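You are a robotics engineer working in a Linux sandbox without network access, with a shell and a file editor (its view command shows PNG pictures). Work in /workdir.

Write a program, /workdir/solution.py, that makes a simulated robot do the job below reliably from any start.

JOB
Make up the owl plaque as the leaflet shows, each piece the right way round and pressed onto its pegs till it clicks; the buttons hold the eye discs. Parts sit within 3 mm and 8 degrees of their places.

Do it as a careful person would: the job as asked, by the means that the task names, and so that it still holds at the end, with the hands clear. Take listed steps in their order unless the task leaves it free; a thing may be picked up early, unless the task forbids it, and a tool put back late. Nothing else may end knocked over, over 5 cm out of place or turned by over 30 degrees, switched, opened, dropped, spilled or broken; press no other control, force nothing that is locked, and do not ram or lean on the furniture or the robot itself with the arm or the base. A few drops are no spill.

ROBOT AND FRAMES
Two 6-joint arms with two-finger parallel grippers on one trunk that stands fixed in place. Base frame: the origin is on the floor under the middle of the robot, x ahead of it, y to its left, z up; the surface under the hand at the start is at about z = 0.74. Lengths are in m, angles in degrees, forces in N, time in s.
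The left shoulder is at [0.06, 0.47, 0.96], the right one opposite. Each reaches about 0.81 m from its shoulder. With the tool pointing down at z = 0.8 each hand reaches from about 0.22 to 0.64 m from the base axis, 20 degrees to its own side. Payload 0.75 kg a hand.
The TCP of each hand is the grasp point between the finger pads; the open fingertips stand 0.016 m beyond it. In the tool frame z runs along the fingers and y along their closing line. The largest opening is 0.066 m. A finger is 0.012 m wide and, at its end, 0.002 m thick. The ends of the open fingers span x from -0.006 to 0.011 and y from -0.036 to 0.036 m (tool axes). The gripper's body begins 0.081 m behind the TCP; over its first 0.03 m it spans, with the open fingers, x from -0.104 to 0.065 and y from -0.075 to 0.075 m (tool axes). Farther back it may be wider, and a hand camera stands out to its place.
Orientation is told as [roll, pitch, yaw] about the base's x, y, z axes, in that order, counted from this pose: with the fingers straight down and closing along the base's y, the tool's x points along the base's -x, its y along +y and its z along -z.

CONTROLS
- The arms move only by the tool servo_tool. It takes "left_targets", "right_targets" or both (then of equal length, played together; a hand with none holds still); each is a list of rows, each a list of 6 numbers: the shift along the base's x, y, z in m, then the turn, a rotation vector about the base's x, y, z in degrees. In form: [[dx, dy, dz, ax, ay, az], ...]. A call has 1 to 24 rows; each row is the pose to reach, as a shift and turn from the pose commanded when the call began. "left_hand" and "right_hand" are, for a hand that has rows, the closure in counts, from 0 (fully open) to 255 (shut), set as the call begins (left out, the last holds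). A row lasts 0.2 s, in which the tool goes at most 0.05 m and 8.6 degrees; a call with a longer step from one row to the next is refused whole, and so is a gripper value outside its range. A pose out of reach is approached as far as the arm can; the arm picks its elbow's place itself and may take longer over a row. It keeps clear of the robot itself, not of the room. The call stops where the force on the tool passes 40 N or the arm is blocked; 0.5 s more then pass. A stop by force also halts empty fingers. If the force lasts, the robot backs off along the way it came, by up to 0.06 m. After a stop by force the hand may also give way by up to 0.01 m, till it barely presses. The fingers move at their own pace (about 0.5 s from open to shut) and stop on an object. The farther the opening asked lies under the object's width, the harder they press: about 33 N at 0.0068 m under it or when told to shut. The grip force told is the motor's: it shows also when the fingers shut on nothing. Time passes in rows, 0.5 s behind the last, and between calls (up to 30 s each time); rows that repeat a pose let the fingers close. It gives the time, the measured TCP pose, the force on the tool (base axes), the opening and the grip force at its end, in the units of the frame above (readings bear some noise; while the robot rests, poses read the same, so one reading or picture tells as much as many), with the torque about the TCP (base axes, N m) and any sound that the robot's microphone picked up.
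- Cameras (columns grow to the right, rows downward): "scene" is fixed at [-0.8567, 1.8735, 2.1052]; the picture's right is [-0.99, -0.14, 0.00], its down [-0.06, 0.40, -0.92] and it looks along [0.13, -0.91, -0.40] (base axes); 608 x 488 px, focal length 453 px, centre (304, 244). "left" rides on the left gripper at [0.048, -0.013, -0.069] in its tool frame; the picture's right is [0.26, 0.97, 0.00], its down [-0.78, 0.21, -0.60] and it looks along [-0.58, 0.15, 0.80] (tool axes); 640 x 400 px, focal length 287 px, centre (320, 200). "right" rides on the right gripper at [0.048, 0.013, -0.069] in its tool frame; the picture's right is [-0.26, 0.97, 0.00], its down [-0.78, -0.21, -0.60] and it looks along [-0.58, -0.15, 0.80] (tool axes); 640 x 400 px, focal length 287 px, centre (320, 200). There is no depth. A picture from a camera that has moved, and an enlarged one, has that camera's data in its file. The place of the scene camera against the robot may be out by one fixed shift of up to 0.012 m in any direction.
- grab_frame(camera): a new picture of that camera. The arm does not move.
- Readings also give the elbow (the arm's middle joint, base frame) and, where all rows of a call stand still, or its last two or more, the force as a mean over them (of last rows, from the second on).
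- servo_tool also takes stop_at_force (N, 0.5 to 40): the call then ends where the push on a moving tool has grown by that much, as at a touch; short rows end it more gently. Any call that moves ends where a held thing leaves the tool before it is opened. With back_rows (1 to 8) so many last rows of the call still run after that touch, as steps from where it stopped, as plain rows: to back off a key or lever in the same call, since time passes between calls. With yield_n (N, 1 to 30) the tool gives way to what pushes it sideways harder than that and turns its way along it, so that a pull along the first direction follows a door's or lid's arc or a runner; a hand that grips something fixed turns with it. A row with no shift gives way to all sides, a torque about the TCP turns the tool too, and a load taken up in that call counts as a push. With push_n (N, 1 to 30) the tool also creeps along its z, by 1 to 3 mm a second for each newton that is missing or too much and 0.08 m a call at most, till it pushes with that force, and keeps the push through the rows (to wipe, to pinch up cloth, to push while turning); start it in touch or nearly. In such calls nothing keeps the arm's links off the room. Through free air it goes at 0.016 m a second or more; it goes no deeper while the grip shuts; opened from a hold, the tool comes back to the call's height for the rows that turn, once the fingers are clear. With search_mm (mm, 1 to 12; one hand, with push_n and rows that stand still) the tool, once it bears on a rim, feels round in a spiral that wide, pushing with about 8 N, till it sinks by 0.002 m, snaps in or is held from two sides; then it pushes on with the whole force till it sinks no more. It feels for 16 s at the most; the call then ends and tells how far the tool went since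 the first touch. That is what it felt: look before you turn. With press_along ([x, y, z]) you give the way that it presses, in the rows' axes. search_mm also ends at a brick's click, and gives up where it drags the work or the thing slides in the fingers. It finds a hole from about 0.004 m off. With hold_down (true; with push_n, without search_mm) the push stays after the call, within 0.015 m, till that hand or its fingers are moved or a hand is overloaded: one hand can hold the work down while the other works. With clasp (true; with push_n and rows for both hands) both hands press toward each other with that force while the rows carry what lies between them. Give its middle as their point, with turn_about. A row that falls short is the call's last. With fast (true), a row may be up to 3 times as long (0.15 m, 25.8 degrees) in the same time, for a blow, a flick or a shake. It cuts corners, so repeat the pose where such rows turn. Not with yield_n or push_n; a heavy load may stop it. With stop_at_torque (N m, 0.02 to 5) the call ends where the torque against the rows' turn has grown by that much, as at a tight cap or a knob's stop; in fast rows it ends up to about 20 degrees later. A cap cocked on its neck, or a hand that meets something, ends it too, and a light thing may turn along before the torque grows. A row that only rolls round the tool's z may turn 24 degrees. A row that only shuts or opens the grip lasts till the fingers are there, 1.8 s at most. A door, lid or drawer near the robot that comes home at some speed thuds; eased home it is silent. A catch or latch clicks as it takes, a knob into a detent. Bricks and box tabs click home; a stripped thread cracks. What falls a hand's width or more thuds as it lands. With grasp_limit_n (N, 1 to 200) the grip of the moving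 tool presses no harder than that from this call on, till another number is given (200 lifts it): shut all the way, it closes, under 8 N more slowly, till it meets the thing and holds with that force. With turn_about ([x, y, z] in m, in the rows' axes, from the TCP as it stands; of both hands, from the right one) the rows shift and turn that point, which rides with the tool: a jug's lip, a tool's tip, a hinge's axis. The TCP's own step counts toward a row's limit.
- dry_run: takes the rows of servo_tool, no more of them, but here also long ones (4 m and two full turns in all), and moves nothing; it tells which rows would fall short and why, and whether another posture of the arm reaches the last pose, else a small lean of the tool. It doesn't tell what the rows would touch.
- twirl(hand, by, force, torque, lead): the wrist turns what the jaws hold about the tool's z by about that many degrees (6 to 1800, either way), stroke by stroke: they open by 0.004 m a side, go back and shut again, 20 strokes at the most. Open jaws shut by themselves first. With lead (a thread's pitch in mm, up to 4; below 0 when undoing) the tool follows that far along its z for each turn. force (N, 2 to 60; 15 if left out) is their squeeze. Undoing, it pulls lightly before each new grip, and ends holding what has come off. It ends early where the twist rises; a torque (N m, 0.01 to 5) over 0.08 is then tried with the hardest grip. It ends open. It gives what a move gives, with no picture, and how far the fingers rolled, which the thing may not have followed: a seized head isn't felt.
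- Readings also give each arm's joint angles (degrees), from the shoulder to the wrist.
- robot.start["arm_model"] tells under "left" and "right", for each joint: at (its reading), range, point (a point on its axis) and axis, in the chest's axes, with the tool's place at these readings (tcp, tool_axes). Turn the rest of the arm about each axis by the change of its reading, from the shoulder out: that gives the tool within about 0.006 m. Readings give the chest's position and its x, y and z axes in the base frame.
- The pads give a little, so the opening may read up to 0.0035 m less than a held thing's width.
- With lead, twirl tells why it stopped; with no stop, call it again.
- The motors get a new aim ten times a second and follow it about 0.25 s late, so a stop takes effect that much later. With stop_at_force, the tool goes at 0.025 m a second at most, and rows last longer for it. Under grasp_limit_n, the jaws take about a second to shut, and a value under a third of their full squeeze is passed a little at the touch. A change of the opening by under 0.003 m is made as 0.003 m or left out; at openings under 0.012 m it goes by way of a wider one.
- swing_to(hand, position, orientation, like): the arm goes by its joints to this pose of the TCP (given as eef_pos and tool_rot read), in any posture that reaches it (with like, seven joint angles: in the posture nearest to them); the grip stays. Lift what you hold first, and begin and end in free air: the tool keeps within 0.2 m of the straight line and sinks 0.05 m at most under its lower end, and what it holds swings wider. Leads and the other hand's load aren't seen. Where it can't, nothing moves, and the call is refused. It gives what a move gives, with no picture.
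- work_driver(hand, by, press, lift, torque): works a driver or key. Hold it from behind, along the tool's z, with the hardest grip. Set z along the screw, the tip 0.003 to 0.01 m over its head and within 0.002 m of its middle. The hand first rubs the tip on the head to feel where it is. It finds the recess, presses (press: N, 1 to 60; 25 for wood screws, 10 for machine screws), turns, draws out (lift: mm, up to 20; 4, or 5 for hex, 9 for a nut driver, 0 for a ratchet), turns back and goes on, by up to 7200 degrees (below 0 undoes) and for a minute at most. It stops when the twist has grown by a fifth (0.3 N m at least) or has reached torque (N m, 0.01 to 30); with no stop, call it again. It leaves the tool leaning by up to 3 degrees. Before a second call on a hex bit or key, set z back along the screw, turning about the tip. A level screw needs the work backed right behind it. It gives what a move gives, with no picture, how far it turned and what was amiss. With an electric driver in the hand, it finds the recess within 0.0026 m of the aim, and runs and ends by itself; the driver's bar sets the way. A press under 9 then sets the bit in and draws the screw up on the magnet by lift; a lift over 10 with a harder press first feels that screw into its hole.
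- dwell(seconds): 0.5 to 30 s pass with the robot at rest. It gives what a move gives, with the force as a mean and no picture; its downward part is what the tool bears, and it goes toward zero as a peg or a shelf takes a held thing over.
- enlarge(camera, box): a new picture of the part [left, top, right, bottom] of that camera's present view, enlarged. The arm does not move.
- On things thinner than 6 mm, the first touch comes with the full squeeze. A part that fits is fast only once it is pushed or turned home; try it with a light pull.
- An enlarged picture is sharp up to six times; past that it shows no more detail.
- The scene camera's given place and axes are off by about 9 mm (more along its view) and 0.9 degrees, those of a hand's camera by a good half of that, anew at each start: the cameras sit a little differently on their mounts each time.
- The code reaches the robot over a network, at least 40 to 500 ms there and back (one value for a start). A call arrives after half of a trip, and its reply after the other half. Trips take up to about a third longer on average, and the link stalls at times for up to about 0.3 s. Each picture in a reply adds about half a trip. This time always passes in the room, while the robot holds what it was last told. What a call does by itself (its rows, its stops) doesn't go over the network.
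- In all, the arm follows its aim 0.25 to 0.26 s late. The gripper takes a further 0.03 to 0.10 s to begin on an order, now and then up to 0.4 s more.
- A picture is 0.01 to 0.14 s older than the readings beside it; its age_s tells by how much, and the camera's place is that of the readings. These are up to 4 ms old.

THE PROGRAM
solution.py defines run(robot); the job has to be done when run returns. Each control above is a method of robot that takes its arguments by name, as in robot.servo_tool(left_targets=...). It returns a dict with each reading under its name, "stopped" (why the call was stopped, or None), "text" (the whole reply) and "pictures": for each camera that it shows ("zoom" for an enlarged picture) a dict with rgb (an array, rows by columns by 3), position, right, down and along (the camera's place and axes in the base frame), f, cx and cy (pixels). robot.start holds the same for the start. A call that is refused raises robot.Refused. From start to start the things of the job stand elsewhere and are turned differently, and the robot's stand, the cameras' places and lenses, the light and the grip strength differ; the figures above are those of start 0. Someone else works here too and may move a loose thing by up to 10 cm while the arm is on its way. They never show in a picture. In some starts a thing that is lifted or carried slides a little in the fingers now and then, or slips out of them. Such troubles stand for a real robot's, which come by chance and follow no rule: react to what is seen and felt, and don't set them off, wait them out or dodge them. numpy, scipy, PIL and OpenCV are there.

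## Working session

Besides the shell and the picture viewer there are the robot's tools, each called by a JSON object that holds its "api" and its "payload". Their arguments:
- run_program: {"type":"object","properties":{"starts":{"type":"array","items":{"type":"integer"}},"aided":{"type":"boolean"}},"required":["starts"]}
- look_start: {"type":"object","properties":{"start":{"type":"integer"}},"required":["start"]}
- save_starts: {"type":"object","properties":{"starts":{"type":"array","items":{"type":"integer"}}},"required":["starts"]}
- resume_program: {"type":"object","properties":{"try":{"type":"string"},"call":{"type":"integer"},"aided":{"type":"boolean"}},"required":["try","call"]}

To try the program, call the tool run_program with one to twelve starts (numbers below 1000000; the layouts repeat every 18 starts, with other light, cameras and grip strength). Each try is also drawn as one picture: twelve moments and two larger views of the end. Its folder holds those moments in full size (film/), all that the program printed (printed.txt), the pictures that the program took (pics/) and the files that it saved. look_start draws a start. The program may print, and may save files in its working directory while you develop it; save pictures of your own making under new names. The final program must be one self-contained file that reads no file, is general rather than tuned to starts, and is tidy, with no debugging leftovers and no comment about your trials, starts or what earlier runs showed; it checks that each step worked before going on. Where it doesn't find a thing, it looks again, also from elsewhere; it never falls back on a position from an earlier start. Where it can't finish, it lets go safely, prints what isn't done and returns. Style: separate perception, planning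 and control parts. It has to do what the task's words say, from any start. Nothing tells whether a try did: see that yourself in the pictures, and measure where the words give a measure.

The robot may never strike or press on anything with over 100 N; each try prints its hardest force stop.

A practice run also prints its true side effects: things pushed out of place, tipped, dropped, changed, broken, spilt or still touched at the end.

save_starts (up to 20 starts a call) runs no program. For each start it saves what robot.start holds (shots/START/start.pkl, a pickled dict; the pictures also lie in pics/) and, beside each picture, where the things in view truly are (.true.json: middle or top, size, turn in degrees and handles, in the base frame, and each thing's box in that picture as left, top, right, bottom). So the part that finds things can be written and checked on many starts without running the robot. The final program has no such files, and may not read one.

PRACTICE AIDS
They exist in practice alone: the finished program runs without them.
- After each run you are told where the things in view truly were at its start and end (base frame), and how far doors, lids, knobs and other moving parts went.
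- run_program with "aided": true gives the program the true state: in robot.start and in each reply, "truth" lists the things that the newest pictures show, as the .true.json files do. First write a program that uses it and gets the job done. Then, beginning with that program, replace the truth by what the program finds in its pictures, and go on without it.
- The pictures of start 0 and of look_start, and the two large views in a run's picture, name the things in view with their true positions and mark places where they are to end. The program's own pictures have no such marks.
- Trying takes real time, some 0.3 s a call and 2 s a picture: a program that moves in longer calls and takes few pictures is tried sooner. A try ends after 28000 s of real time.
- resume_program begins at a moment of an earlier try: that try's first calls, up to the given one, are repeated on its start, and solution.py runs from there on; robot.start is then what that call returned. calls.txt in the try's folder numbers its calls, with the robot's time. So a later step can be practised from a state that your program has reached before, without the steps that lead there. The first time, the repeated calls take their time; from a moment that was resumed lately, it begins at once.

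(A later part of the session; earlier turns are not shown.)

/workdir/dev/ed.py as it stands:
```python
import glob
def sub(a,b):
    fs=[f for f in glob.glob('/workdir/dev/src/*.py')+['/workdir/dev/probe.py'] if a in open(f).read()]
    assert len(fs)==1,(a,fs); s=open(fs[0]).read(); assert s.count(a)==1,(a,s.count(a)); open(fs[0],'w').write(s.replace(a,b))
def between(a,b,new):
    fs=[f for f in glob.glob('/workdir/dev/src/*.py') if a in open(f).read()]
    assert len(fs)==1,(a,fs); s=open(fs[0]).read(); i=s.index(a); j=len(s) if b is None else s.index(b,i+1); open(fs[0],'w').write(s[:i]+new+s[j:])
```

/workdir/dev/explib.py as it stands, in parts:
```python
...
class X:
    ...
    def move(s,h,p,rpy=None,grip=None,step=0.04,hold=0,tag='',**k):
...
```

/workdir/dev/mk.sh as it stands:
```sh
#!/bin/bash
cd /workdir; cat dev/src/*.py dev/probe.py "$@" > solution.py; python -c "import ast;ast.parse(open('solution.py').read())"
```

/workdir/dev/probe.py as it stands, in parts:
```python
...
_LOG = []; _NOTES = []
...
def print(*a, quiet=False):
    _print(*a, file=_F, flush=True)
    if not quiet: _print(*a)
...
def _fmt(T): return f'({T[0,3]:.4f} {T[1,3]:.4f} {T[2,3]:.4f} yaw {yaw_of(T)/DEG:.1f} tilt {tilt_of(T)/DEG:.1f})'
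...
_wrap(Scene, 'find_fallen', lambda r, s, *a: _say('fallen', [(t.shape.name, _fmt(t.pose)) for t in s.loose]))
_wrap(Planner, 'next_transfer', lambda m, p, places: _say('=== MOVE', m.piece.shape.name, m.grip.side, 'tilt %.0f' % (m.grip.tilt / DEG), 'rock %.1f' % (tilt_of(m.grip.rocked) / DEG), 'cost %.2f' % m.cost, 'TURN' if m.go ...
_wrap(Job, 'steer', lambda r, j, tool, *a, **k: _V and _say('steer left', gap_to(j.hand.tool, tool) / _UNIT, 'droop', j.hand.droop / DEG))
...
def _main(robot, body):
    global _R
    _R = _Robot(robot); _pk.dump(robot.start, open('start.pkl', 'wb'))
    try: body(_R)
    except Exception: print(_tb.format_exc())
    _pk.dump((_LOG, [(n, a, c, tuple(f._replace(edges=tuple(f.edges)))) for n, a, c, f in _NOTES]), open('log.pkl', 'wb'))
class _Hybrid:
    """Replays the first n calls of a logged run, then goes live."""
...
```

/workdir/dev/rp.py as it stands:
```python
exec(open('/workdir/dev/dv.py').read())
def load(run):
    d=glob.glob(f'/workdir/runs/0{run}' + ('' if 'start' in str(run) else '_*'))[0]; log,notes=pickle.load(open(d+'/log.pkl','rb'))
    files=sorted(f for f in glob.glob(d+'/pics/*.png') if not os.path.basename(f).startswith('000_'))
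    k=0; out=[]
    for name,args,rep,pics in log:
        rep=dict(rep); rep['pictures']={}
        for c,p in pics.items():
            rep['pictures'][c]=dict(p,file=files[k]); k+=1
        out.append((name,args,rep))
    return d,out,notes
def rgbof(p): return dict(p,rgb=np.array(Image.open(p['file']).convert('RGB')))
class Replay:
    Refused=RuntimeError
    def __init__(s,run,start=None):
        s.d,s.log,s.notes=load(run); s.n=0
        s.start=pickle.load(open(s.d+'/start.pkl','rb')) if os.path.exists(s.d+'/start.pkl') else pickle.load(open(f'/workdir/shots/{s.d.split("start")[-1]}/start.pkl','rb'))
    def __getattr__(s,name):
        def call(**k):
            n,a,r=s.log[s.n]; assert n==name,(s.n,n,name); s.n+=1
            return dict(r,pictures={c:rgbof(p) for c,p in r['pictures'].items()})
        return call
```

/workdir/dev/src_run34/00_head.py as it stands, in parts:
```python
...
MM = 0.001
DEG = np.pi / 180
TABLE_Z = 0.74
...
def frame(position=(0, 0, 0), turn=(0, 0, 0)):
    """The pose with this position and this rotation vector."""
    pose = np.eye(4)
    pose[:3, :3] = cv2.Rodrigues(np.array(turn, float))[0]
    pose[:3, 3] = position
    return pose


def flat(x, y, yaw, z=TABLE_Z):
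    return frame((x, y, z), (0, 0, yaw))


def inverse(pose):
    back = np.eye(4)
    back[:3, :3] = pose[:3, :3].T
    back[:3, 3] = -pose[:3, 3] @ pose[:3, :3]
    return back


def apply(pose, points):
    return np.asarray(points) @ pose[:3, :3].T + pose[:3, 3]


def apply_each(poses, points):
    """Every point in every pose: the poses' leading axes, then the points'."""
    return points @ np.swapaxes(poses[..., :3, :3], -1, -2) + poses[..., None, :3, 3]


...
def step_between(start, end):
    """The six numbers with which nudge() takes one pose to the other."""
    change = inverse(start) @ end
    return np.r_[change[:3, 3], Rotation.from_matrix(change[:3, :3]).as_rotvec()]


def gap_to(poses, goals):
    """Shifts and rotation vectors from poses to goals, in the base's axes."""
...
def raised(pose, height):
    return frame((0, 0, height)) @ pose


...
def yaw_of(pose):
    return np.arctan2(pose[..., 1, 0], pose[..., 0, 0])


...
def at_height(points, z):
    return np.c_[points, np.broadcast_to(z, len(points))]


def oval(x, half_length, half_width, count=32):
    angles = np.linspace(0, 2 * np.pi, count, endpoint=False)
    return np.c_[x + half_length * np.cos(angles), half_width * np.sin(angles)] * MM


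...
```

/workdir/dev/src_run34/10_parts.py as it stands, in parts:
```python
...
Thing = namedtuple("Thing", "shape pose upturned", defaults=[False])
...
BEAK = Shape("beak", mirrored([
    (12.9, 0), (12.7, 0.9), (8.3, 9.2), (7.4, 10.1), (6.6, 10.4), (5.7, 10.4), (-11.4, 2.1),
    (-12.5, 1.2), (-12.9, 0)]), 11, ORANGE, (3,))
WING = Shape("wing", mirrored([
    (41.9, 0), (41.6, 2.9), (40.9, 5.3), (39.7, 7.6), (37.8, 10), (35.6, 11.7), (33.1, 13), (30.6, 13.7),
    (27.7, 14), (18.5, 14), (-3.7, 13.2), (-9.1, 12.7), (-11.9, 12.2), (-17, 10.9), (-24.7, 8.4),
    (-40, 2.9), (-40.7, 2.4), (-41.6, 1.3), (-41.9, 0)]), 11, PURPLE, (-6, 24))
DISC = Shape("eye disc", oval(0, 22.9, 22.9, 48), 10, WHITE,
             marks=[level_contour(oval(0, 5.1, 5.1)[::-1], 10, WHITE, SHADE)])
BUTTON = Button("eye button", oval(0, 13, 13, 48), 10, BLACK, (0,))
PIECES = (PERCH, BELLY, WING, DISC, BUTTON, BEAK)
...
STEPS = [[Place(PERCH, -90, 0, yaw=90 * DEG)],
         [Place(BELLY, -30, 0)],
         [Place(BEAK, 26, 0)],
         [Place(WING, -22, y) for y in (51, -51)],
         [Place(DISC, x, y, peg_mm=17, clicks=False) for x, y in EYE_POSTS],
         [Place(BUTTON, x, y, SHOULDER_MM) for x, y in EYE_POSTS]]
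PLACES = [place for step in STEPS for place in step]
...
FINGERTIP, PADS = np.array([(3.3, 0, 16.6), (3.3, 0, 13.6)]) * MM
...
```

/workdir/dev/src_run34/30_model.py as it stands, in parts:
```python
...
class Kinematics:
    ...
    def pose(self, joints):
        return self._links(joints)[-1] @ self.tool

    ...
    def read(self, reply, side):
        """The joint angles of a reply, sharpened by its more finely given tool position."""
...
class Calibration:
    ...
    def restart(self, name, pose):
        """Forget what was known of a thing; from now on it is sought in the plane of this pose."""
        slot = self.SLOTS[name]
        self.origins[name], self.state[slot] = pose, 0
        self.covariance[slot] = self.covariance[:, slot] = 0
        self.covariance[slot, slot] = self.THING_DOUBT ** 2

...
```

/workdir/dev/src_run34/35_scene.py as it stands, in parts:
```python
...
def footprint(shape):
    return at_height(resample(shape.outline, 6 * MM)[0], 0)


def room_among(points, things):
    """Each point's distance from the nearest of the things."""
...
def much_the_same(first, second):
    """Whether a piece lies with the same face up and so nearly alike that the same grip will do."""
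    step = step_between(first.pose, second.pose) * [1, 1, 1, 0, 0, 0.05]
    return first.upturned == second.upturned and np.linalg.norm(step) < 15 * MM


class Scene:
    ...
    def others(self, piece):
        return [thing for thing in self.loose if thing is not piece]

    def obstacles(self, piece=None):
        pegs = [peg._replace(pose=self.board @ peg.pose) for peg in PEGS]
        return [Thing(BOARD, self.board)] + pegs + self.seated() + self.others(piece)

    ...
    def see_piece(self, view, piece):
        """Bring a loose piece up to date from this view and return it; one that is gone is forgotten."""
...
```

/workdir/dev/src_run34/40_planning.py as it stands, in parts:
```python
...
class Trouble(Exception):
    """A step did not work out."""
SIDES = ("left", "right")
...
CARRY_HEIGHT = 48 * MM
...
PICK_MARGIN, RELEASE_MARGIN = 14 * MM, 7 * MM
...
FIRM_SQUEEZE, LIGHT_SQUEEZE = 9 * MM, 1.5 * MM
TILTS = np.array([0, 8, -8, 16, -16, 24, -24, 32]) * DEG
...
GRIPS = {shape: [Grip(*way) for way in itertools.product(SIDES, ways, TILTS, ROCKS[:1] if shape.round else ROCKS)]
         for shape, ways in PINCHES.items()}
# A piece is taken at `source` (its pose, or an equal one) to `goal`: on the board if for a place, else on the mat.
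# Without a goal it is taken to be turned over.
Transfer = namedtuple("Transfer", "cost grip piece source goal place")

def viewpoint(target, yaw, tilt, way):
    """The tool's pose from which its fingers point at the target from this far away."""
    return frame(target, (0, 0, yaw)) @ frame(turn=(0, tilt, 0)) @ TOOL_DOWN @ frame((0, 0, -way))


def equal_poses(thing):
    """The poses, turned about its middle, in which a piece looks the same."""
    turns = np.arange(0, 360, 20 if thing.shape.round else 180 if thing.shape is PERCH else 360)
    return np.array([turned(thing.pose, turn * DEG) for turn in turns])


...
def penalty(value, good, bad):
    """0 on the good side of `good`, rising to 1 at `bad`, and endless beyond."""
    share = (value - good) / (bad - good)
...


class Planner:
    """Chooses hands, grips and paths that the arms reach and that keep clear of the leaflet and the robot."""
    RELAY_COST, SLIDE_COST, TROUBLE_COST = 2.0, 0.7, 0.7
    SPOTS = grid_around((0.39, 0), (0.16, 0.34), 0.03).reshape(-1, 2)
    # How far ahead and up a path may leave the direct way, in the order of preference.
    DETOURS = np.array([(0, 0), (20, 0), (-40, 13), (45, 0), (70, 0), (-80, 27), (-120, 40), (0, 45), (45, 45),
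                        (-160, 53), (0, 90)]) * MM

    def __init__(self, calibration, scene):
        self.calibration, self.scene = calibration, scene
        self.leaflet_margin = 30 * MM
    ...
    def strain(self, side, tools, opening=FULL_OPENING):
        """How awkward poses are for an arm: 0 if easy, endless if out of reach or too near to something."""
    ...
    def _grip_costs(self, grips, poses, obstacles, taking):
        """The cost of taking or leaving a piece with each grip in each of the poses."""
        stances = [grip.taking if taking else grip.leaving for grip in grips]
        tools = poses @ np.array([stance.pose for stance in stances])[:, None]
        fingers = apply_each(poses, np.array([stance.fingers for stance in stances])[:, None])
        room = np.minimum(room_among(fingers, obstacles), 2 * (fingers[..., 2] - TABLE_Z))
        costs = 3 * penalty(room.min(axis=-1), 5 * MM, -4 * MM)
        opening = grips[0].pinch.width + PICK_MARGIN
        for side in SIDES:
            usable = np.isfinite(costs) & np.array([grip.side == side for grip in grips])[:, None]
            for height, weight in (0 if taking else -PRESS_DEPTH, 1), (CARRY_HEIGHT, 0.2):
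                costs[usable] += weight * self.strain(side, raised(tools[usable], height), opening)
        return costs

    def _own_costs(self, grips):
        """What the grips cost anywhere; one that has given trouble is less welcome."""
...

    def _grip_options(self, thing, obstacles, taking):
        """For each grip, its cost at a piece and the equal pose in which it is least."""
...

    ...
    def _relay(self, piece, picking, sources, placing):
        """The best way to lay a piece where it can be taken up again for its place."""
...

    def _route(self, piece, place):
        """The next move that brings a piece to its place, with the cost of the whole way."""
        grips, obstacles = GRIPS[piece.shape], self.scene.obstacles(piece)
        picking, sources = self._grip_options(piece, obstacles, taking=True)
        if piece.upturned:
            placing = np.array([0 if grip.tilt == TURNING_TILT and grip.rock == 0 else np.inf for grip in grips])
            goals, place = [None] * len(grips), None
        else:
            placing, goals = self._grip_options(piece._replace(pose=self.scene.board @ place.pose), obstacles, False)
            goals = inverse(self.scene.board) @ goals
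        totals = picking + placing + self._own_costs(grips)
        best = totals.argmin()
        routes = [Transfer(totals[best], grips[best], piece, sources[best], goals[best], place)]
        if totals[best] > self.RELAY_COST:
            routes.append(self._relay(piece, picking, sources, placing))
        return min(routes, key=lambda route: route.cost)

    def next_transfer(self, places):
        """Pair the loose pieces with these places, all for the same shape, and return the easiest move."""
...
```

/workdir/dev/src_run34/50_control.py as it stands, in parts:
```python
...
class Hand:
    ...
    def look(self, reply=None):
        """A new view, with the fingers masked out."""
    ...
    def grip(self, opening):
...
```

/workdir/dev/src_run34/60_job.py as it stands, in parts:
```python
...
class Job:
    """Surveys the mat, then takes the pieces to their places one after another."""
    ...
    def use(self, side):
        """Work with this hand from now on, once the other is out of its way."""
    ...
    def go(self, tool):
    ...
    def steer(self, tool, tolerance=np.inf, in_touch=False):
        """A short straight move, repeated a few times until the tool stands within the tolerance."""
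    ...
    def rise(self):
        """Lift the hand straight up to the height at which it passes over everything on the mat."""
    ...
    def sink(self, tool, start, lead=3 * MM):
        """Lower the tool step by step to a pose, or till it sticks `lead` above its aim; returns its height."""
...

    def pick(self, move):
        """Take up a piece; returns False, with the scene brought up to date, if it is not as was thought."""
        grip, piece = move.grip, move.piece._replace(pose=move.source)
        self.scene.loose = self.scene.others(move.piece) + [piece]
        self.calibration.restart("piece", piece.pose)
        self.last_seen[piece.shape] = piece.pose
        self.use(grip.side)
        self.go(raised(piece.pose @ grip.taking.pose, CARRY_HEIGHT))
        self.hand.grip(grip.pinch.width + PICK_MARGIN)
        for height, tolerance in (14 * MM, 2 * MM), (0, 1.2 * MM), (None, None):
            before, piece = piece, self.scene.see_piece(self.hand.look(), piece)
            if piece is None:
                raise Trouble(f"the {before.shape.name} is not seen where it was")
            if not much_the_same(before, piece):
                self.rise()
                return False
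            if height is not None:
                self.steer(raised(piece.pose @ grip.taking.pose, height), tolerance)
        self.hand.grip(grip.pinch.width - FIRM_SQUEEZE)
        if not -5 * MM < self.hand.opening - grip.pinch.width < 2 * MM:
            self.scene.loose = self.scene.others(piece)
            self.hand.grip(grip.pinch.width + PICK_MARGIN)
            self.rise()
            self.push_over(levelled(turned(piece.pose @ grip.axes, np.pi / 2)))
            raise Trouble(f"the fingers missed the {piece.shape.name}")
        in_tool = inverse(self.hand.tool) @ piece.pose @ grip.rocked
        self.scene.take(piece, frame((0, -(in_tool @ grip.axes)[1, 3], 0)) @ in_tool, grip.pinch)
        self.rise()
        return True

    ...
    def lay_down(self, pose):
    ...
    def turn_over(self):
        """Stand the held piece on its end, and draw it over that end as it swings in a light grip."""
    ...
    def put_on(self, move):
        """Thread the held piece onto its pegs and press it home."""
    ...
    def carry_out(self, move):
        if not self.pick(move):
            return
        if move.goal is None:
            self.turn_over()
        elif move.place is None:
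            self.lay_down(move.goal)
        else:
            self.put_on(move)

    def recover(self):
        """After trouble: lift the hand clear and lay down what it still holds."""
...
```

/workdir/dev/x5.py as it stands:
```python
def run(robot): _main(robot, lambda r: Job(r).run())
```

```bash
cd /workdir && grep -h -A3 "MOVE beak" runs/029_start0/log.txt | cut -c1-200; grep -n "beak" runs/029_start0/log.txt | cut -c1-150 | head; for f in runs/0{29,30,34}_*/log.txt; do grep -H "=== MOVE" $f; done | awk '{for(i=1;i<=NF;i++) if($i=="cost" && $(i+1)>3) print}' | cut -c1-170
```

```text
runs/030_start12/log.txt:[152] === MOVE beak left tilt -16 rock 0.0 cost 3.46 RELAY (0.2900 -0.0100 0.7400 yaw 60.0 tilt 0.0) clock 282.8
runs/030_start15/log.txt:[165] === MOVE beak left tilt 24 rock 0.0 cost 4.25 RELAY (0.2900 -0.0100 0.7400 yaw 90.0 tilt 0.0) clock 280.3
runs/030_start16/log.txt:[45] === MOVE perch right tilt -8 rock 9.0 cost 5.07  clock None
runs/030_start3/log.txt:[1846] === MOVE wing left tilt 32 rock 0.0 cost 3.40  clock 1650.5
runs/030_start3/log.txt:[2050] === MOVE wing left tilt -8 rock 0.0 cost 3.38 RELAY (0.2900 -0.0700 0.7400 yaw 150.0 tilt 0.0) clock 1819.3
runs/030_start4/log.txt:[153] === MOVE beak left tilt 16 rock 7.5 cost 4.42  clock None
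runs/034_start54/log.txt:[190] === MOVE beak left tilt 24 rock 14.9 cost 7.58  clock None
runs/034_start54/log.txt:[195] === MOVE beak left tilt 32 rock 14.9 cost 8.16  clock 365.2
runs/034_start54/log.txt:[199] === MOVE beak left tilt 24 rock 14.9 cost 8.28  clock 373.2
runs/034_start54/log.txt:[203] === MOVE beak left tilt -24 rock 14.9 cost 8.42  clock 381.1
runs/034_start54/log.txt:[207] === MOVE beak left tilt 32 rock 14.9 cost 8.86  clock 392.2
runs/034_start54/log.txt:[211] === MOVE beak left tilt 16 rock 14.9 cost 8.87  clock 402.4
runs/034_start54/log.txt:[215] === MOVE beak left tilt 24 rock 14.9 cost 8.98  clock 410.9
runs/034_start54/log.txt:[219] === MOVE beak left tilt -24 rock 14.9 cost 9.12  clock 420.3
runs/034_start54/log.txt:[224] === MOVE beak left tilt -24 rock 14.9 cost 9.41  clock 433.9
runs/034_start55/log.txt:[87] === MOVE belly right tilt 24 rock 0.0 cost 4.82 RELAY (0.3500 0.0500 0.7400 yaw -150.0 tilt 0.0) clock 173.8
runs/034_start56/log.txt:[572] === MOVE eye button right tilt 24 rock 0.0 cost 3.05  clock 657.7grep: runs/029_start0/log.txt: No such file or directory
grep: runs/029_start0/log.txt: No such file or directory
grep: runs/029_*/log.txt: No such file or directory
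```

```bash
cd /workdir && cat dev/x6.py dev/dv.py dev/harvest2.py; sed -n 70,95p runs/034_start54/log.txt | cut -c1-150; sed -n 186,193p runs/034_start54/calls.txt | cut -c1-200
```

```text
class _Stop(Exception): pass
def _body(robot):
    job = Job(robot); old = Job.sink
    def sink(j, tool, start):
        r = old(j, tool, start)
        if robot.n >= 60: raise _Stop(tool)
        return r
    Job.sink = sink
    try: job.run()
    except _Stop as s: tool = s.args[0]
    Job.sink = old; h = job.hand; side = h.side
    def report(tag):
        job.calibration.loosen('board'); job.sight()
        print(tag, 'piece in board', gap_to(turned(STEPS[0][0].pose, np.pi * round(yaw_of(inverse(STEPS[0][0].pose) @ inverse(job.scene.board) @ h.tool @ job.scene.held.pose) / np.pi)), inverse(job.scene.board) @ h.tool @ job.scene.held.pose) / _UNIT, _fmt(job.scene.board))
    report('before')
    for k in range(4):
        r = robot.servo_tool(**{side + '_targets': [[0] * 6] * 2}, push_n=8, search_mm=3, press_along=[0, 0, -1])
        h._note(r); print(r['clock'], r[side + '_contact_force']); h.aim = h.joints
        report('after search')
        h.swing(job.planner.joints_for(side, raised(h.tool, 0.02), h.joints)); report('lifted')
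        goal = turned(STEPS[0][0].pose, np.pi * round(yaw_of(inverse(STEPS[0][0].pose) @ inverse(job.scene.board) @ h.tool @ job.scene.held.pose) / np.pi))
        aim = [(2, 0), (0, 2), (-1.5, -1.5), (0, 0)][k]
        t = job.scene.board @ frame((aim[0] * MM, aim[1] * MM, 0)) @ goal @ inverse(job.scene.held.pose)
        job.steer(raised(t, 10 * MM), 1.5 * MM); job.sink(raised(t, 5 * MM), 5 * MM); report('landed')
def run(robot): _main(_Hybrid(robot, '22_start2', 60), _body)
import glob, pickle, json, time, sys, os
for _f in sorted(glob.glob('/workdir/dev/src/*.py')): exec(compile(open(_f).read(),_f,'exec'))
from PIL import Image
np.set_printoptions(precision=2,suppress=True,linewidth=190)
def campose(p):
    T=np.eye(4); T[:3,:3]=Rotation.from_matrix(np.array([p['right'],p['down'],p['along']]).T).as_matrix(); T[:3,3]=p['position']; return T
def toolpose(o,h):
    T=np.eye(4); T[:3,:3]=Rotation.from_euler('xyz',o[h+'_tool_rot'],degrees=True).as_matrix()@np.diag([-1.,1,-1]); T[:3,3]=o[h+'_eef_pos']; return T
def sheet(ims,cols,path='/tmp/v/a.png',scale=1):
    h=max(i.shape[0] for i in ims); w=max(i.shape[1] for i in ims); rows=-(-len(ims)//cols)
    S=np.zeros((rows*h,cols*w,3),np.uint8)
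    for j,a in enumerate(ims): S[(j//cols)*h:(j//cols)*h+a.shape[0],(j%cols)*w:(j%cols)*w+a.shape[1]]=a
    if scale!=1: S=cv2.resize(S,None,fx=scale,fy=scale,interpolation=cv2.INTER_AREA if scale<1 else cv2.INTER_CUBIC)
    Image.fromarray(S).save(path)
def draw(view,fits,k=1,mask=True):
    im=np.clip(view.image*view.mat-8,0,255); im=(255*(im/255)**.8).astype(np.uint8)
    if mask: im[cv2.morphologyEx(view.hidden,cv2.MORPH_GRADIENT,np.ones((2,2)))>0]=(0,0,255)
    im=cv2.resize(im,None,fx=k,fy=k,interpolation=cv2.INTER_CUBIC)
    for f in fits:
        if len(f.edges.points)==0: continue
        w=f.edges.weights/max(f.edges.weights.max(),1e-9)
        for p,a in zip(view.project(apply(f.pose,f.edges.points)),w):
            cv2.circle(im,tuple(int(v) for v in (p*k-.5)*16),16,(0,255,255) if a>.5 else (255,0,0),-1,cv2.LINE_AA,4)
    return im
# replays a logged run with the code it ran with and freezes the views given to see_piece
import sys, glob, pickle, os, copy, numpy as np
from PIL import Image
RUN=sys.argv[1]; d=f"/workdir/runs/{RUN}"
src=open(d+'/solution.py').read().split('# ---------------- development instrumentation')[0]
exec(compile(src,'sol','exec'))
log=pickle.load(open(d+'/log.pkl','rb'))[0]
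files=iter(sorted(f for f in glob.glob(d+'/pics/*.png') if not os.path.basename(f).startswith('000_')))
class Enough(Exception): pass
class R:
    Refused=RuntimeError; start=pickle.load(open(d+'/start.pkl','rb')); n=0; file=None
    def __getattr__(s,name):
        def call(**k):
            if s.n>900: raise Enough
            n,a,r,pics=log[s.n]; assert n==name,(s.n,n,name); s.n+=1
            out={}
            for c,p in pics.items():
                s.file=next(files); out[c]=dict(p,rgb=np.array(Image.open(s.file).convert('RGB')))
            return dict(r,pictures=out)
        return call
r=R(); items=[]
def freeze(v):
    v.refresh(); return dict(file=r.file,n=r.n,run=RUN,side=v.side,tool=v.tool.copy(),camera=v.camera.copy(),focal=v.focal,centre=v.centre,mat=v.mat,hidden=np.packbits(v.hidden))
old=Scene.see_piece
def see_piece(s,v,piece):
    new=old(s,v,piece)
    if new is not None: items.append(dict(freeze(v),kind='piece',shape=piece.shape.name,pose=new.pose.copy()))
    return new
Scene.see_piece=see_piece
try: Job(r).run()
except Exception as e: print('ended',repr(e))
pickle.dump(items,open(f'/workdir/dev/data/p{RUN}.pkl','wb')); print(RUN,len(items),r.n,len(log))
[137] board True (0.2922 0.0877 0.7400 yaw -5.7 tilt 0.0) seen 0.45 agr 0.99 tipz 50.4
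[139] held True [-0.08  0.03 -0.22 -0.05 -0.48  0.25] 
[139] board True (0.2921 0.0878 0.7400 yaw -5.7 tilt 0.0) seen 0.41 agr 0.99 tipz 28.6
[148] sink to 2.8 off [-0.43  0.72 -2.8   0.22  0.02  0.4 ] F [-1.   0.8  7.9]
[148] THREADED belly bias [ 0.52 -0.78  0.8  -0.22 -0.04 -0.4 ]
[149] grip 0.0559 -> 0.0559 0.0
[151] board True (0.2931 0.0869 0.7400 yaw -5.8 tilt 0.0) seen 0.58 agr 0.91 tipz 51.5
[151] seated belly True
[152] grip 0 -> 0.0 25.6
[158] sink to 2.5 off [-0.04  0.52 -2.51  0.22  0.06  0.18] F [0.  0.8 7.8]
[159] bear 10 moved [ 0.1   0.01 -0.19 -0.    0.01 -0.03] F [-2.   3.8 12.7]
[160] bear 13 moved [ 0.11  0.03 -0.29 -0.02  0.05 -0.  ] F [-0.6  1.2 15.3]
[161] bear 16 moved [ 0.2  -0.08 -0.31 -0.02  0.05 -0.  ] F [-1.   0.8 18. ]
  [162] servo_tool stopped=None ['heard: snap']
[162] bear 19 moved [ 0.3   0.23 -1.4   0.12  0.13  0.01] F [-0.5  2.2 20.1]
[163] bear 0 moved [ 0.21  0.24 -1.31  0.16  0.1  -0.03] F [-1.4  2.3  3.8]
[165] grip 0.066 -> 0.0658 0.1
[167] board True (0.2950 0.0895 0.7400 yaw -5.9 tilt 0.0) seen 0.48 agr 1.00 tipz 249.8
[169] board False (0.2950 0.0895 0.7400 yaw -5.9 tilt 0.0)  tipz 217.7
[171] board True (0.2943 0.0892 0.7400 yaw -5.8 tilt 0.0) seen 0.71 agr 1.00 tipz 264.2
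[171] stock [('eye disc', '(0.4613 0.2255 0.7400 yaw -0.0 tilt 0.0)'), ('eye button', '(0.4368 -0.3394 0.7400 yaw 0.0 tilt 0.0)'), ('eye button', '(0.
[173] grip 0.066 -> 0.066 0.1
[175] board False (0.2943 0.0892 0.7400 yaw -5.8 tilt 0.0)  tipz 238.1
[177] board False (0.2943 0.0892 0.7400 yaw -5.8 tilt 0.0)  tipz 221.9
[179] board True (0.2934 0.0881 0.7400 yaw -5.9 tilt 0.0) seen 0.43 agr 0.85 tipz 262.1
[179] stock [('eye disc', '(0.4613 0.2255 0.7400 yaw -0.0 tilt 0.0)'), ('eye button', '(0.4368 -0.3394 0.7400 yaw 0.0 tilt 0.0)'), ('eye button', '(0.
186 340.1 s grab_frame
187 343.0 s servo_tool
188 343.3 s grab_frame
189 346.6 s servo_tool
190 346.9 s grab_frame
191 359.7 s servo_tool
192 361.4 s servo_tool
193 363.0 s servo_tool
```

```bash
cd /workdir && cat > dev/x11.py <<'E'
class _Stop(Exception): pass
def _body(robot):
    job = Job(robot); old = Planner.next_transfer
    def nt(p, places):
        if robot.n >= 190: raise _Stop()
        return old(p, places)
    Planner.next_transfer = nt
    try: job.run()
    except _Stop: pass
    Planner.next_transfer = old
    def drag(piece, heading, lead, back):
        P = job.planner
        start = flat(*piece.pose[:2, 3], heading * DEG, TABLE_Z + piece.shape.height)
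        way = np.array([start @ flat(x * MM - back * MM, 0, 0, 0) for x in (0, 15, 30)])
        opts = []
        for side, yaw, tilt in itertools.product(SIDES, np.arange(0, 360, 30) * DEG, TILTS[[0, 3, 4]]):
            tools = way @ viewpoint((0, 0, 0), yaw, tilt, 0) @ frame(-FINGERTIP)
            opts.append((P.strain(side, tools, 0).max() + abs(tilt), side, yaw / DEG, tilt / DEG, tools))
        c, side, yaw, tilt, tools = min(opts, key=lambda o: o[0])
        print('DRAG', piece.shape.name, c, side, yaw, tilt, _fmt(piece.pose))
        job.use(side); job.hand.grip(0); job.calibration.restart('piece', piece.pose)
        job.go(raised(tools[0], 37 * MM))
        new = job.scene.see_piece(job.hand.look(), piece)
        if new is None: print('not seen'); new = piece; job.scene.loose.append(piece)
        tools = frame((*(new.pose - piece.pose)[:2, 3], 0)) @ tools
        job.steer(raised(tools[0], 6 * MM), 1.5 * MM)
        touch = job.sink(raised(tools[0], -6 * MM), 12 * MM, lead * MM) - 6 * MM
        job.steer(raised(tools[-1], touch - lead * MM), in_touch=True)
        print('  F', _LOG[-1][2][side + '_contact_force'], 'off', gap_to(job.hand.tool, tools[-1]) / _UNIT)
        job.rise(); job.hand.grip(0.04)
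        after = job.scene.see_piece(job.hand.look(), new)
        print('  moved', after and step_between(flat(*new.pose[:2, 3], heading * DEG), flat(*after.pose[:2, 3], heading * DEG + yaw_of(after.pose) - yaw_of(new.pose))) / _UNIT)
        return after
    get = lambda shape: next(t for t in job.scene.loose if t.shape is shape)
    for shape, heading, lead, back in (BEAK, 70, 3, 3), (BEAK, 40, 3, 0), (BEAK, 20, 2, 3), (WING, 180, 3, 3), (BUTTON, -90, 3, 3), (DISC, 200, 3, 3):
        try: drag(get(shape), heading, lead, back)
        except (Trouble, StopIteration) as e: print('trouble', e); job.recover()
def run(robot): _main(_Hybrid(robot, '34_start54', 190), _body)
E
dev/mk.sh dev/x11.py
```

```text
(no output)
```

{"api": "resume_program", "payload": {"try": "034_start54", "call": 190}}

```text
start 54: the program ran to its end; ended at 497 s after 84 calls; force stops 0; side effects: none; picture: runs/035_start54/film.png
truly, at the start (base frame, m): owl back board middle [0.296, 0.022, 0.753], turned -99.0 degrees; eye disc middle [0.455, 0.223, 0.745], turned -84.0 degrees; eye disc middle [0.427, -0.113, 0.745], turned 11.0 degrees; owl belly middle [0.337, 0.201, 0.745], turned -84.0 degrees; owl wing middle [0.443, 0.307, 0.745], turned -127.0 degrees; owl wing middle [0.34, -0.178, 0.745], turned 75.0 degrees; eye button middle [0.428, -0.336, 0.745], turned -80.0 degrees; eye button middle [0.326, -0.109, 0.745], turned 138.0 degrees; owl leaflet middle [0.622, 0.053, 0.873], turned -89.0 degrees
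truly, at the end (base frame, m): owl back board middle [0.297, 0.086, 0.753], turned -96.0 degrees; eye disc middle [0.438, 0.216, 0.745], turned -84.0 degrees; eye disc middle [0.427, -0.113, 0.745], turned 11.0 degrees; owl belly middle [0.259, 0.09, 0.755], turned -96.0 degrees; owl beak middle [0.243, 0.199, 0.745], turned -55.0 degrees; owl wing middle [0.443, 0.307, 0.745], turned -127.0 degrees; owl wing middle [0.328, -0.177, 0.745], turned 75.0 degrees; eye button middle [0.43, -0.35, 0.745], turned -80.0 degrees; owl leaflet middle [0.622, 0.053, 0.873], turned -89.0 degrees; ribbon reel middle [0.338, 0.585, 0.749], turned -110.0 degrees; brass reel pin middle [0.383, -0.779, 0.777], turned 90.0 degrees; large cotton reel middle [0.303, -0.795, 0.761], turned 90.0 degrees; large cotton reel middle [0.218, -0.8, 0.761], turned 90.0 degrees; brass reel pin middle [0.383, -0.813, 0.777], turned 90.0 degrees
truly, parts that move: pink mailer right inner wall turns from 90 (shut) to 0 (open) degrees: 0 at the start, 0 to 0 on the way, 0 at the end; pink mailer right wall top turns from 90 (shut) to 0 (open) degrees: 0 at the start, 0 to 0 on the way, 0 at the end; pink mailer right back ear turns from 90 (shut) to 0 (open) degrees: 0 at the start, 0 to 0 on the way, 0 at the end; pink mailer right outer wall turns from 90 (shut) to 0 (open) degrees: -0 at the start, -0 to -0 on the way, -0 at the end; pink mailer right lid wing turns from 90 (shut) to 0 (open) degrees: 0 at the start, 0 to 0 on the way, 0 at the end; pink mailer right front ear turns from 90 (shut) to 0 (open) degrees: -0 at the start, -0 to -0 on the way, -0 at the end
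DRAG beak 1.9910557502898436 left 119.99999999999999 -16.0 (0.1993 0.1717 0.7400 yaw 37.4 tilt 0.0)
  F [3.9, -5.0, -4.5] off [-0.84 -0.21  1.19  0.42  0.08 -0.02]
  moved [11.64 -0.96  0.    0.    0.   -2.12]
DRAG beak 0.7699830824819454 left 150.0 -16.0 (0.2031 0.1816 0.7400 yaw 34.8 tilt 0.0)
  F [-3.0, -3.5, 11.9] off [ 3.83  6.81  0.19  0.72 -0.03  0.76]
  moved [23.97 -3.01  0.    0.    0.    0.48]
DRAG beak 0.10831754049830032 left 150.0 0.0 (0.2235 0.1947 0.7400 yaw 35.1 tilt 0.0)
  F [-6.6, 3.3, 11.0] off [4.11 5.72 1.46 0.25 0.08 0.83]
  moved [23.79 -4.24  0.    0.    0.   -0.28]
DRAG wing 0.001023836716956005 right 239.99999999999997 0.0 (0.3483 -0.1764 0.7400 yaw 165.5 tilt 0.0)
  F [5.5, 4.9, -2.4] off [-3.93 -0.98  0.62 -0.59  0.34  0.15]
  moved [12.78 -0.36  0.    0.    0.   -0.3 ]
DRAG eye button 0.0010048877058880241 right 119.99999999999999 0.0 (0.4368 -0.3394 0.7400 yaw 0.0 tilt 0.0)
  F [6.9, 2.7, -2.5] off [-1.41 -2.8   1.17 -0.09  0.21 -0.34]
  moved [ 14.1    1.86   0.     0.     0.   -19.72]
DRAG eye disc 0.0002515611557683145 left 119.99999999999999 0.0 (0.4613 0.2255 0.7400 yaw -0.0 tilt 0.0)
  F [8.6, -5.2, -1.8] off [-4.83  1.45  1.48  0.45  0.84 -0.28]
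  moved [17.46  0.41  0.    0.    0.    2.26]
```

```bash
cd /workdir && cat > /tmp/t2.py <<'E'
exec(open('/workdir/dev/rp.py').read())
r=Replay('34_start54'); job=Job(r)
class S(Exception): pass
old=Planner.next_transfer
def nt(p,places):
    if r.n>=190: raise S
    return old(p,places)
Planner.next_transfer=nt
try: job.run()
except S: pass
Planner.next_transfer=old
sc=job.scene
pickle.dump(dict(cal=job.calibration.__dict__|{'arms':None},loose=[(t.shape.name,t.pose) for t in sc.loose],leaflet=sc.leaflet,bare=sc.bare_mat,joints=job.hand.joints),open('/workdir/dev/data/s54.pkl','wb'))
P=job.planner; piece=sc.loose[-1]; grips=GRIPS[BEAK]; obst=sc.obstacles(piece)
pick,src=P._grip_options(piece,obst,True); tot=pick+P._own_costs(grips)
for i in np.argsort(tot)[:8]:
    g=grips[i]; room=room_among(apply(piece.pose,g.taking.fingers),obst).min()
    print(g.side,round(g.pinch.yaw/DEG),round(g.tilt/DEG),g.rock,round(tot[i],2),round(pick[i],2),'room',round(room/MM,1))
pick,src=P._grip_options(piece,[],True); tot=pick+P._own_costs(grips)
for i in np.argsort(tot)[:3]:
    g=grips[i]; print('free',g.side,round(g.pinch.yaw/DEG),round(g.tilt/DEG),g.rock,round(tot[i],2),round(pick[i],2))
E
time python /tmp/t2.py
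```

```text
left 26 24 0.005 7.57 4.13 room -2.7
left 26 32 0.005 8.14 3.58 room -2.7
left 206 -24 -0.005 8.33 4.08 room -2.7
left 26 16 0.005 8.85 6.21 room -2.7
left 154 -24 0.005 9.0 4.75 room -4.0
left 206 -16 -0.005 9.52 6.52 room -2.7
left -26 32 -0.005 10.27 5.71 room -4.0
right 154 -24 -0.0025 inf inf room -5.0
free left 154 -24 0.0 3.03 0.78
free left -26 32 0.0 3.77 1.21
free left 154 -24 0.0025 4.17 0.92
real	0m38.400s
user	0m36.779s
sys	0m1.681s
```

```bash
cd /workdir && cat > /tmp/e.py <<'E'
exec(open('/workdir/dev/ed.py').read())
sub('''# Without a goal it is taken to be turned over.
Transfer = namedtuple("Transfer", "cost grip piece source goal place")''','''# Without a goal it is taken to be turned over. A dragged piece is not pinched, but slid under the fingertips.
Transfer = namedtuple("Transfer", "cost grip piece source goal place dragged", defaults=[False])''')
sub('''RELAY_COST, SLIDE_COST, TROUBLE_COST = 2.0, 0.7, 0.7''','''RELAY_COST, DRAG_COST, SLIDE_COST, TROUBLE_COST = 2.0, 2.5, 0.7, 0.7
    DRAGS = at_height(oval(0, 30, 30, 12), 0)''')
sub('''        room = np.minimum(room_among(fingers, obstacles), 2 * (fingers[..., 2] - TABLE_Z))
        costs = 3 * penalty(room.min(axis=-1), 5 * MM, -4 * MM)
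''','''        room = np.minimum(room_among(fingers, obstacles), 2 * (fingers[..., 2] - TABLE_Z)).min(axis=-1)
        costs = 3 * penalty(room, 5 * MM, -4 * MM) + (8 * penalty(room, 0, -4 * MM) if taking else 0)
''')
sub('''    def _route(self, piece, place):''','''    def _drags(self, piece, placing):
        """The ways to draw a hemmed-in piece into the open with the shut fingertips on its top."""
        grips, obstacles, sources = GRIPS[piece.shape], self.scene.obstacles(piece), equal_poses(piece)
        level = [grip for grip in grips if grip.rock == 0]
        tools = sources @ np.array([grip.pressing(piece.shape) for grip in level])[:, None]
        lefts = np.array([grip.side == "left" for grip in level])[:, None]
        costs = np.where(lefts, *(self.strain(side, tools, 0) for side in SIDES)) + self._own_costs(level)[:, None]
        index, turn = np.unravel_index(costs.argmin(), costs.shape)
        for shift in self.DRAGS:
            way = np.array([frame(share * shift) @ sources[turn] for share in np.linspace(0, 1, 7)])
            room = room_among(apply_each(way, footprint(piece.shape)), obstacles).min(axis=-1)
            if room.min() > min(room[0], 4 * MM) - MM:
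                picking = self._grip_options(piece._replace(pose=way[-1]), obstacles, taking=True)[0]
                onward = min(np.min(picking + placing + self._own_costs(grips)),
                             np.min(picking + self._own_costs(grips)) + self.RELAY_COST + placing.min())
                cost = self.DRAG_COST + costs.min() / 2 + onward
                yield Transfer(cost, level[index], piece, way[0], way[-1], None, dragged=True)

    def _route(self, piece, place):''')
sub('''            routes.append(self._relay(piece, picking, sources, placing))
''','''            routes.append(self._relay(piece, picking, sources, placing))
        if np.min(picking + self._own_costs(grips)) > self.DRAG_COST:
            routes.extend(self._drags(piece, placing))
''')
between('''    def pick(self, move):''','''        self.hand.grip(grip.pinch.width - FIRM_SQUEEZE)''','''    def approach(self, move, tool, opening, heights):
        """Come down to a pose on a piece, looking from each height; returns the piece, unless it lies otherwise."""
        piece = move.piece._replace(pose=move.source)
        self.scene.loose = self.scene.others(move.piece) + [piece]
        self.calibration.restart("piece", piece.pose)
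        self.last_seen[piece.shape] = piece.pose
        self.use(move.grip.side)
        if opening < self.hand.opening - 3 * MM:
            self.hand.grip(opening)
        self.go(raised(piece.pose @ tool, CARRY_HEIGHT))
        if opening > self.hand.opening + 3 * MM:
            self.hand.grip(opening)
        for height in heights + [None]:
            before, piece = piece, self.scene.see_piece(self.hand.look(), piece)
            if piece is None:
                raise Trouble(f"the {before.shape.name} is not seen where it was")
            if not much_the_same(before, piece):
                self.rise()
                return None
            if height is not None:
                self.steer(raised(piece.pose @ tool, height), 2 * MM if height else 1.2 * MM)
        return piece

    def drag(self, move):
        """Set the shut fingertips on a piece and slide it over the mat."""
        pressing = move.grip.pressing(move.piece.shape)
        piece = self.approach(move, pressing, 0, [12 * MM])
        if piece:
            depth = self.sink(raised(piece.pose @ pressing, -6 * MM), 18 * MM) - 10 * MM
            self.steer(raised(move.goal @ pressing, depth), in_touch=True)
            self.steer(raised(self.hand.tool, CARRY_HEIGHT))
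            self.scene.see_piece(self.hand.look(), piece)

    def pick(self, move):
        """Take up a piece; returns False, with the scene brought up to date, if it is not as was thought."""
        grip = move.grip
        piece = self.approach(move, grip.taking.pose, grip.pinch.width + PICK_MARGIN, [14 * MM, 0])
        if not piece:
            return False
''')
sub('''        if not self.pick(move):
            return
        if move.goal is None:
            self.turn_over()
        elif move.place is None:
            self.lay_down(move.goal)
        else:
            self.put_on(move)''','''        if move.dragged:
            self.drag(move)
        elif self.pick(move):
            if move.goal is None:
                self.turn_over()
            elif move.place is None:
                self.lay_down(move.goal)
            else:
                self.put_on(move)''')
sub("""'TURN' if m.goal is None else""","""'TURN' if m.goal is None else 'DRAG ' + _fmt(m.goal) if m.dragged else""")
E
python /tmp/e.py; cat > dev/x12.py <<'E'
def run(robot): _main(_Hybrid(robot, '34_start54', 190), lambda r: Job(r).run())
E
grep -n "def track" -A14 dev/src/25_finding.py | head -3
```

```text
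25:def track(view, shape, pose, lean, half_size):
26-    """The shape where it is expected, a little way off if it has been pushed, or else within `half_size`."""
27-    def settled(shifts):
```

```bash
cd /workdir && cat > /tmp/e.py <<'E'
exec(open('/workdir/dev/ed.py').read())
sub('''            self.steer(raised(move.goal @ pressing, depth), in_touch=True)''','''            self.steer(raised(move.goal @ inverse(move.source) @ piece.pose @ pressing, depth), in_touch=True)''')
E
python /tmp/e.py; cat > dev/s54.py <<'E'
exec(open('/workdir/dev/rp.py').read())
r=Replay('34_start54'); job=Job(r); S=pickle.load(open('/workdir/dev/data/s54.pkl','rb'))
arms=job.calibration.arms; job.calibration.__dict__.update(S['cal']); job.calibration.arms=arms
sc=job.scene; P=job.planner; byname={s.name:s for s in PIECES}
sc.loose=[Thing(byname[n],p) for n,p in S['loose']]; sc.leaflet=S['leaflet']; sc.bare_mat=S['bare']; sc.board_found=True; sc.filled=PLACES[:2]; P.leaflet_margin=8*MM
def fm(T): return f'({T[0,3]:.3f} {T[1,3]:.3f} yaw {yaw_of(T)/DEG:.0f})'
def desc(m): return f"{m.piece.shape.name} {m.grip.side} yaw {m.grip.pinch.yaw/DEG:.0f} tilt {m.grip.tilt/DEG:.0f} rock {m.grip.rock/MM} cost {m.cost:.2f} "+('DRAG '+fm(m.goal) if m.dragged else 'TURN' if m.goal is None else 'RELAY '+fm(m.goal) if m.place is None else 'direct')
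E
cat > /tmp/t3.py <<'E'
exec(open('/workdir/dev/s54.py').read())
t=time.time(); m=P.next_transfer(STEPS[2]); print(desc(m),time.time()-t)
beak=sc.loose[-1]
for x,y,yaw in (0.19,-0.1,0),(0.19,-0.1,37),(0.185,0.0-0.05,90),(0.2,0.3,130),(0.199,0.25,37),(0.18,0.35,0),(0.175,-0.2,0),(0.52,0.0,0),(0.51,-0.1,90),(0.30,0.178,0),(0.35,-0.152,0):
    sc.loose[-1]=beak._replace(pose=flat(x,y,yaw*DEG)); t=time.time()
    try: print(x,y,yaw,desc(P.next_transfer(STEPS[2])),round(time.time()-t,1))
    except Trouble as e: print(x,y,yaw,e)
E
python /tmp/t3.py
```

```text
beak left yaw 154 tilt -24 rock 0.0 cost 4.31 DRAG (0.225 0.187 yaw 37) 3.460782766342163
0.19 -0.1 0 beak right yaw -26 tilt 32 rock 0.0 cost 6.52 DRAG (0.216 -0.085 yaw 0) 3.6
0.19 -0.1 37 beak right yaw -26 tilt 24 rock 0.0 cost 6.72 DRAG (0.216 -0.085 yaw 37) 3.5
0.185 -0.05 90 neither arm can take the beak to its place
0.2 0.3 130 beak left yaw 206 tilt 24 rock 0.0 cost 4.78 DRAG (0.226 0.285 yaw 130) 3.5
0.199 0.25 37 beak left yaw 154 tilt -24 rock 0.0 cost 3.59 direct 3.4
0.18 0.35 0 neither arm can take the beak to its place
0.175 -0.2 0 neither arm can take the beak to its place
0.52 0.0 0 beak left yaw 154 tilt 24 rock 0.0 cost 8.14 direct 4.0
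0.51 -0.1 90 beak right yaw 154 tilt 8 rock 0.0 cost 6.22 RELAY (0.320 -0.010 yaw 180) 3.7
0.3 0.178 0 beak left yaw -26 tilt 0 rock 0.0 cost 2.51 DRAG (0.326 0.193 yaw 0) 3.2
0.35 -0.152 0 beak right yaw 26 tilt 0 rock 0.0 cost 4.51 DRAG (0.376 -0.137 yaw 0) 2.8
```

```bash
cd /workdir && dev/mk.sh dev/x5.py && awk 'length>120' dev/src/*.py | wc -l
```

```text
0
```

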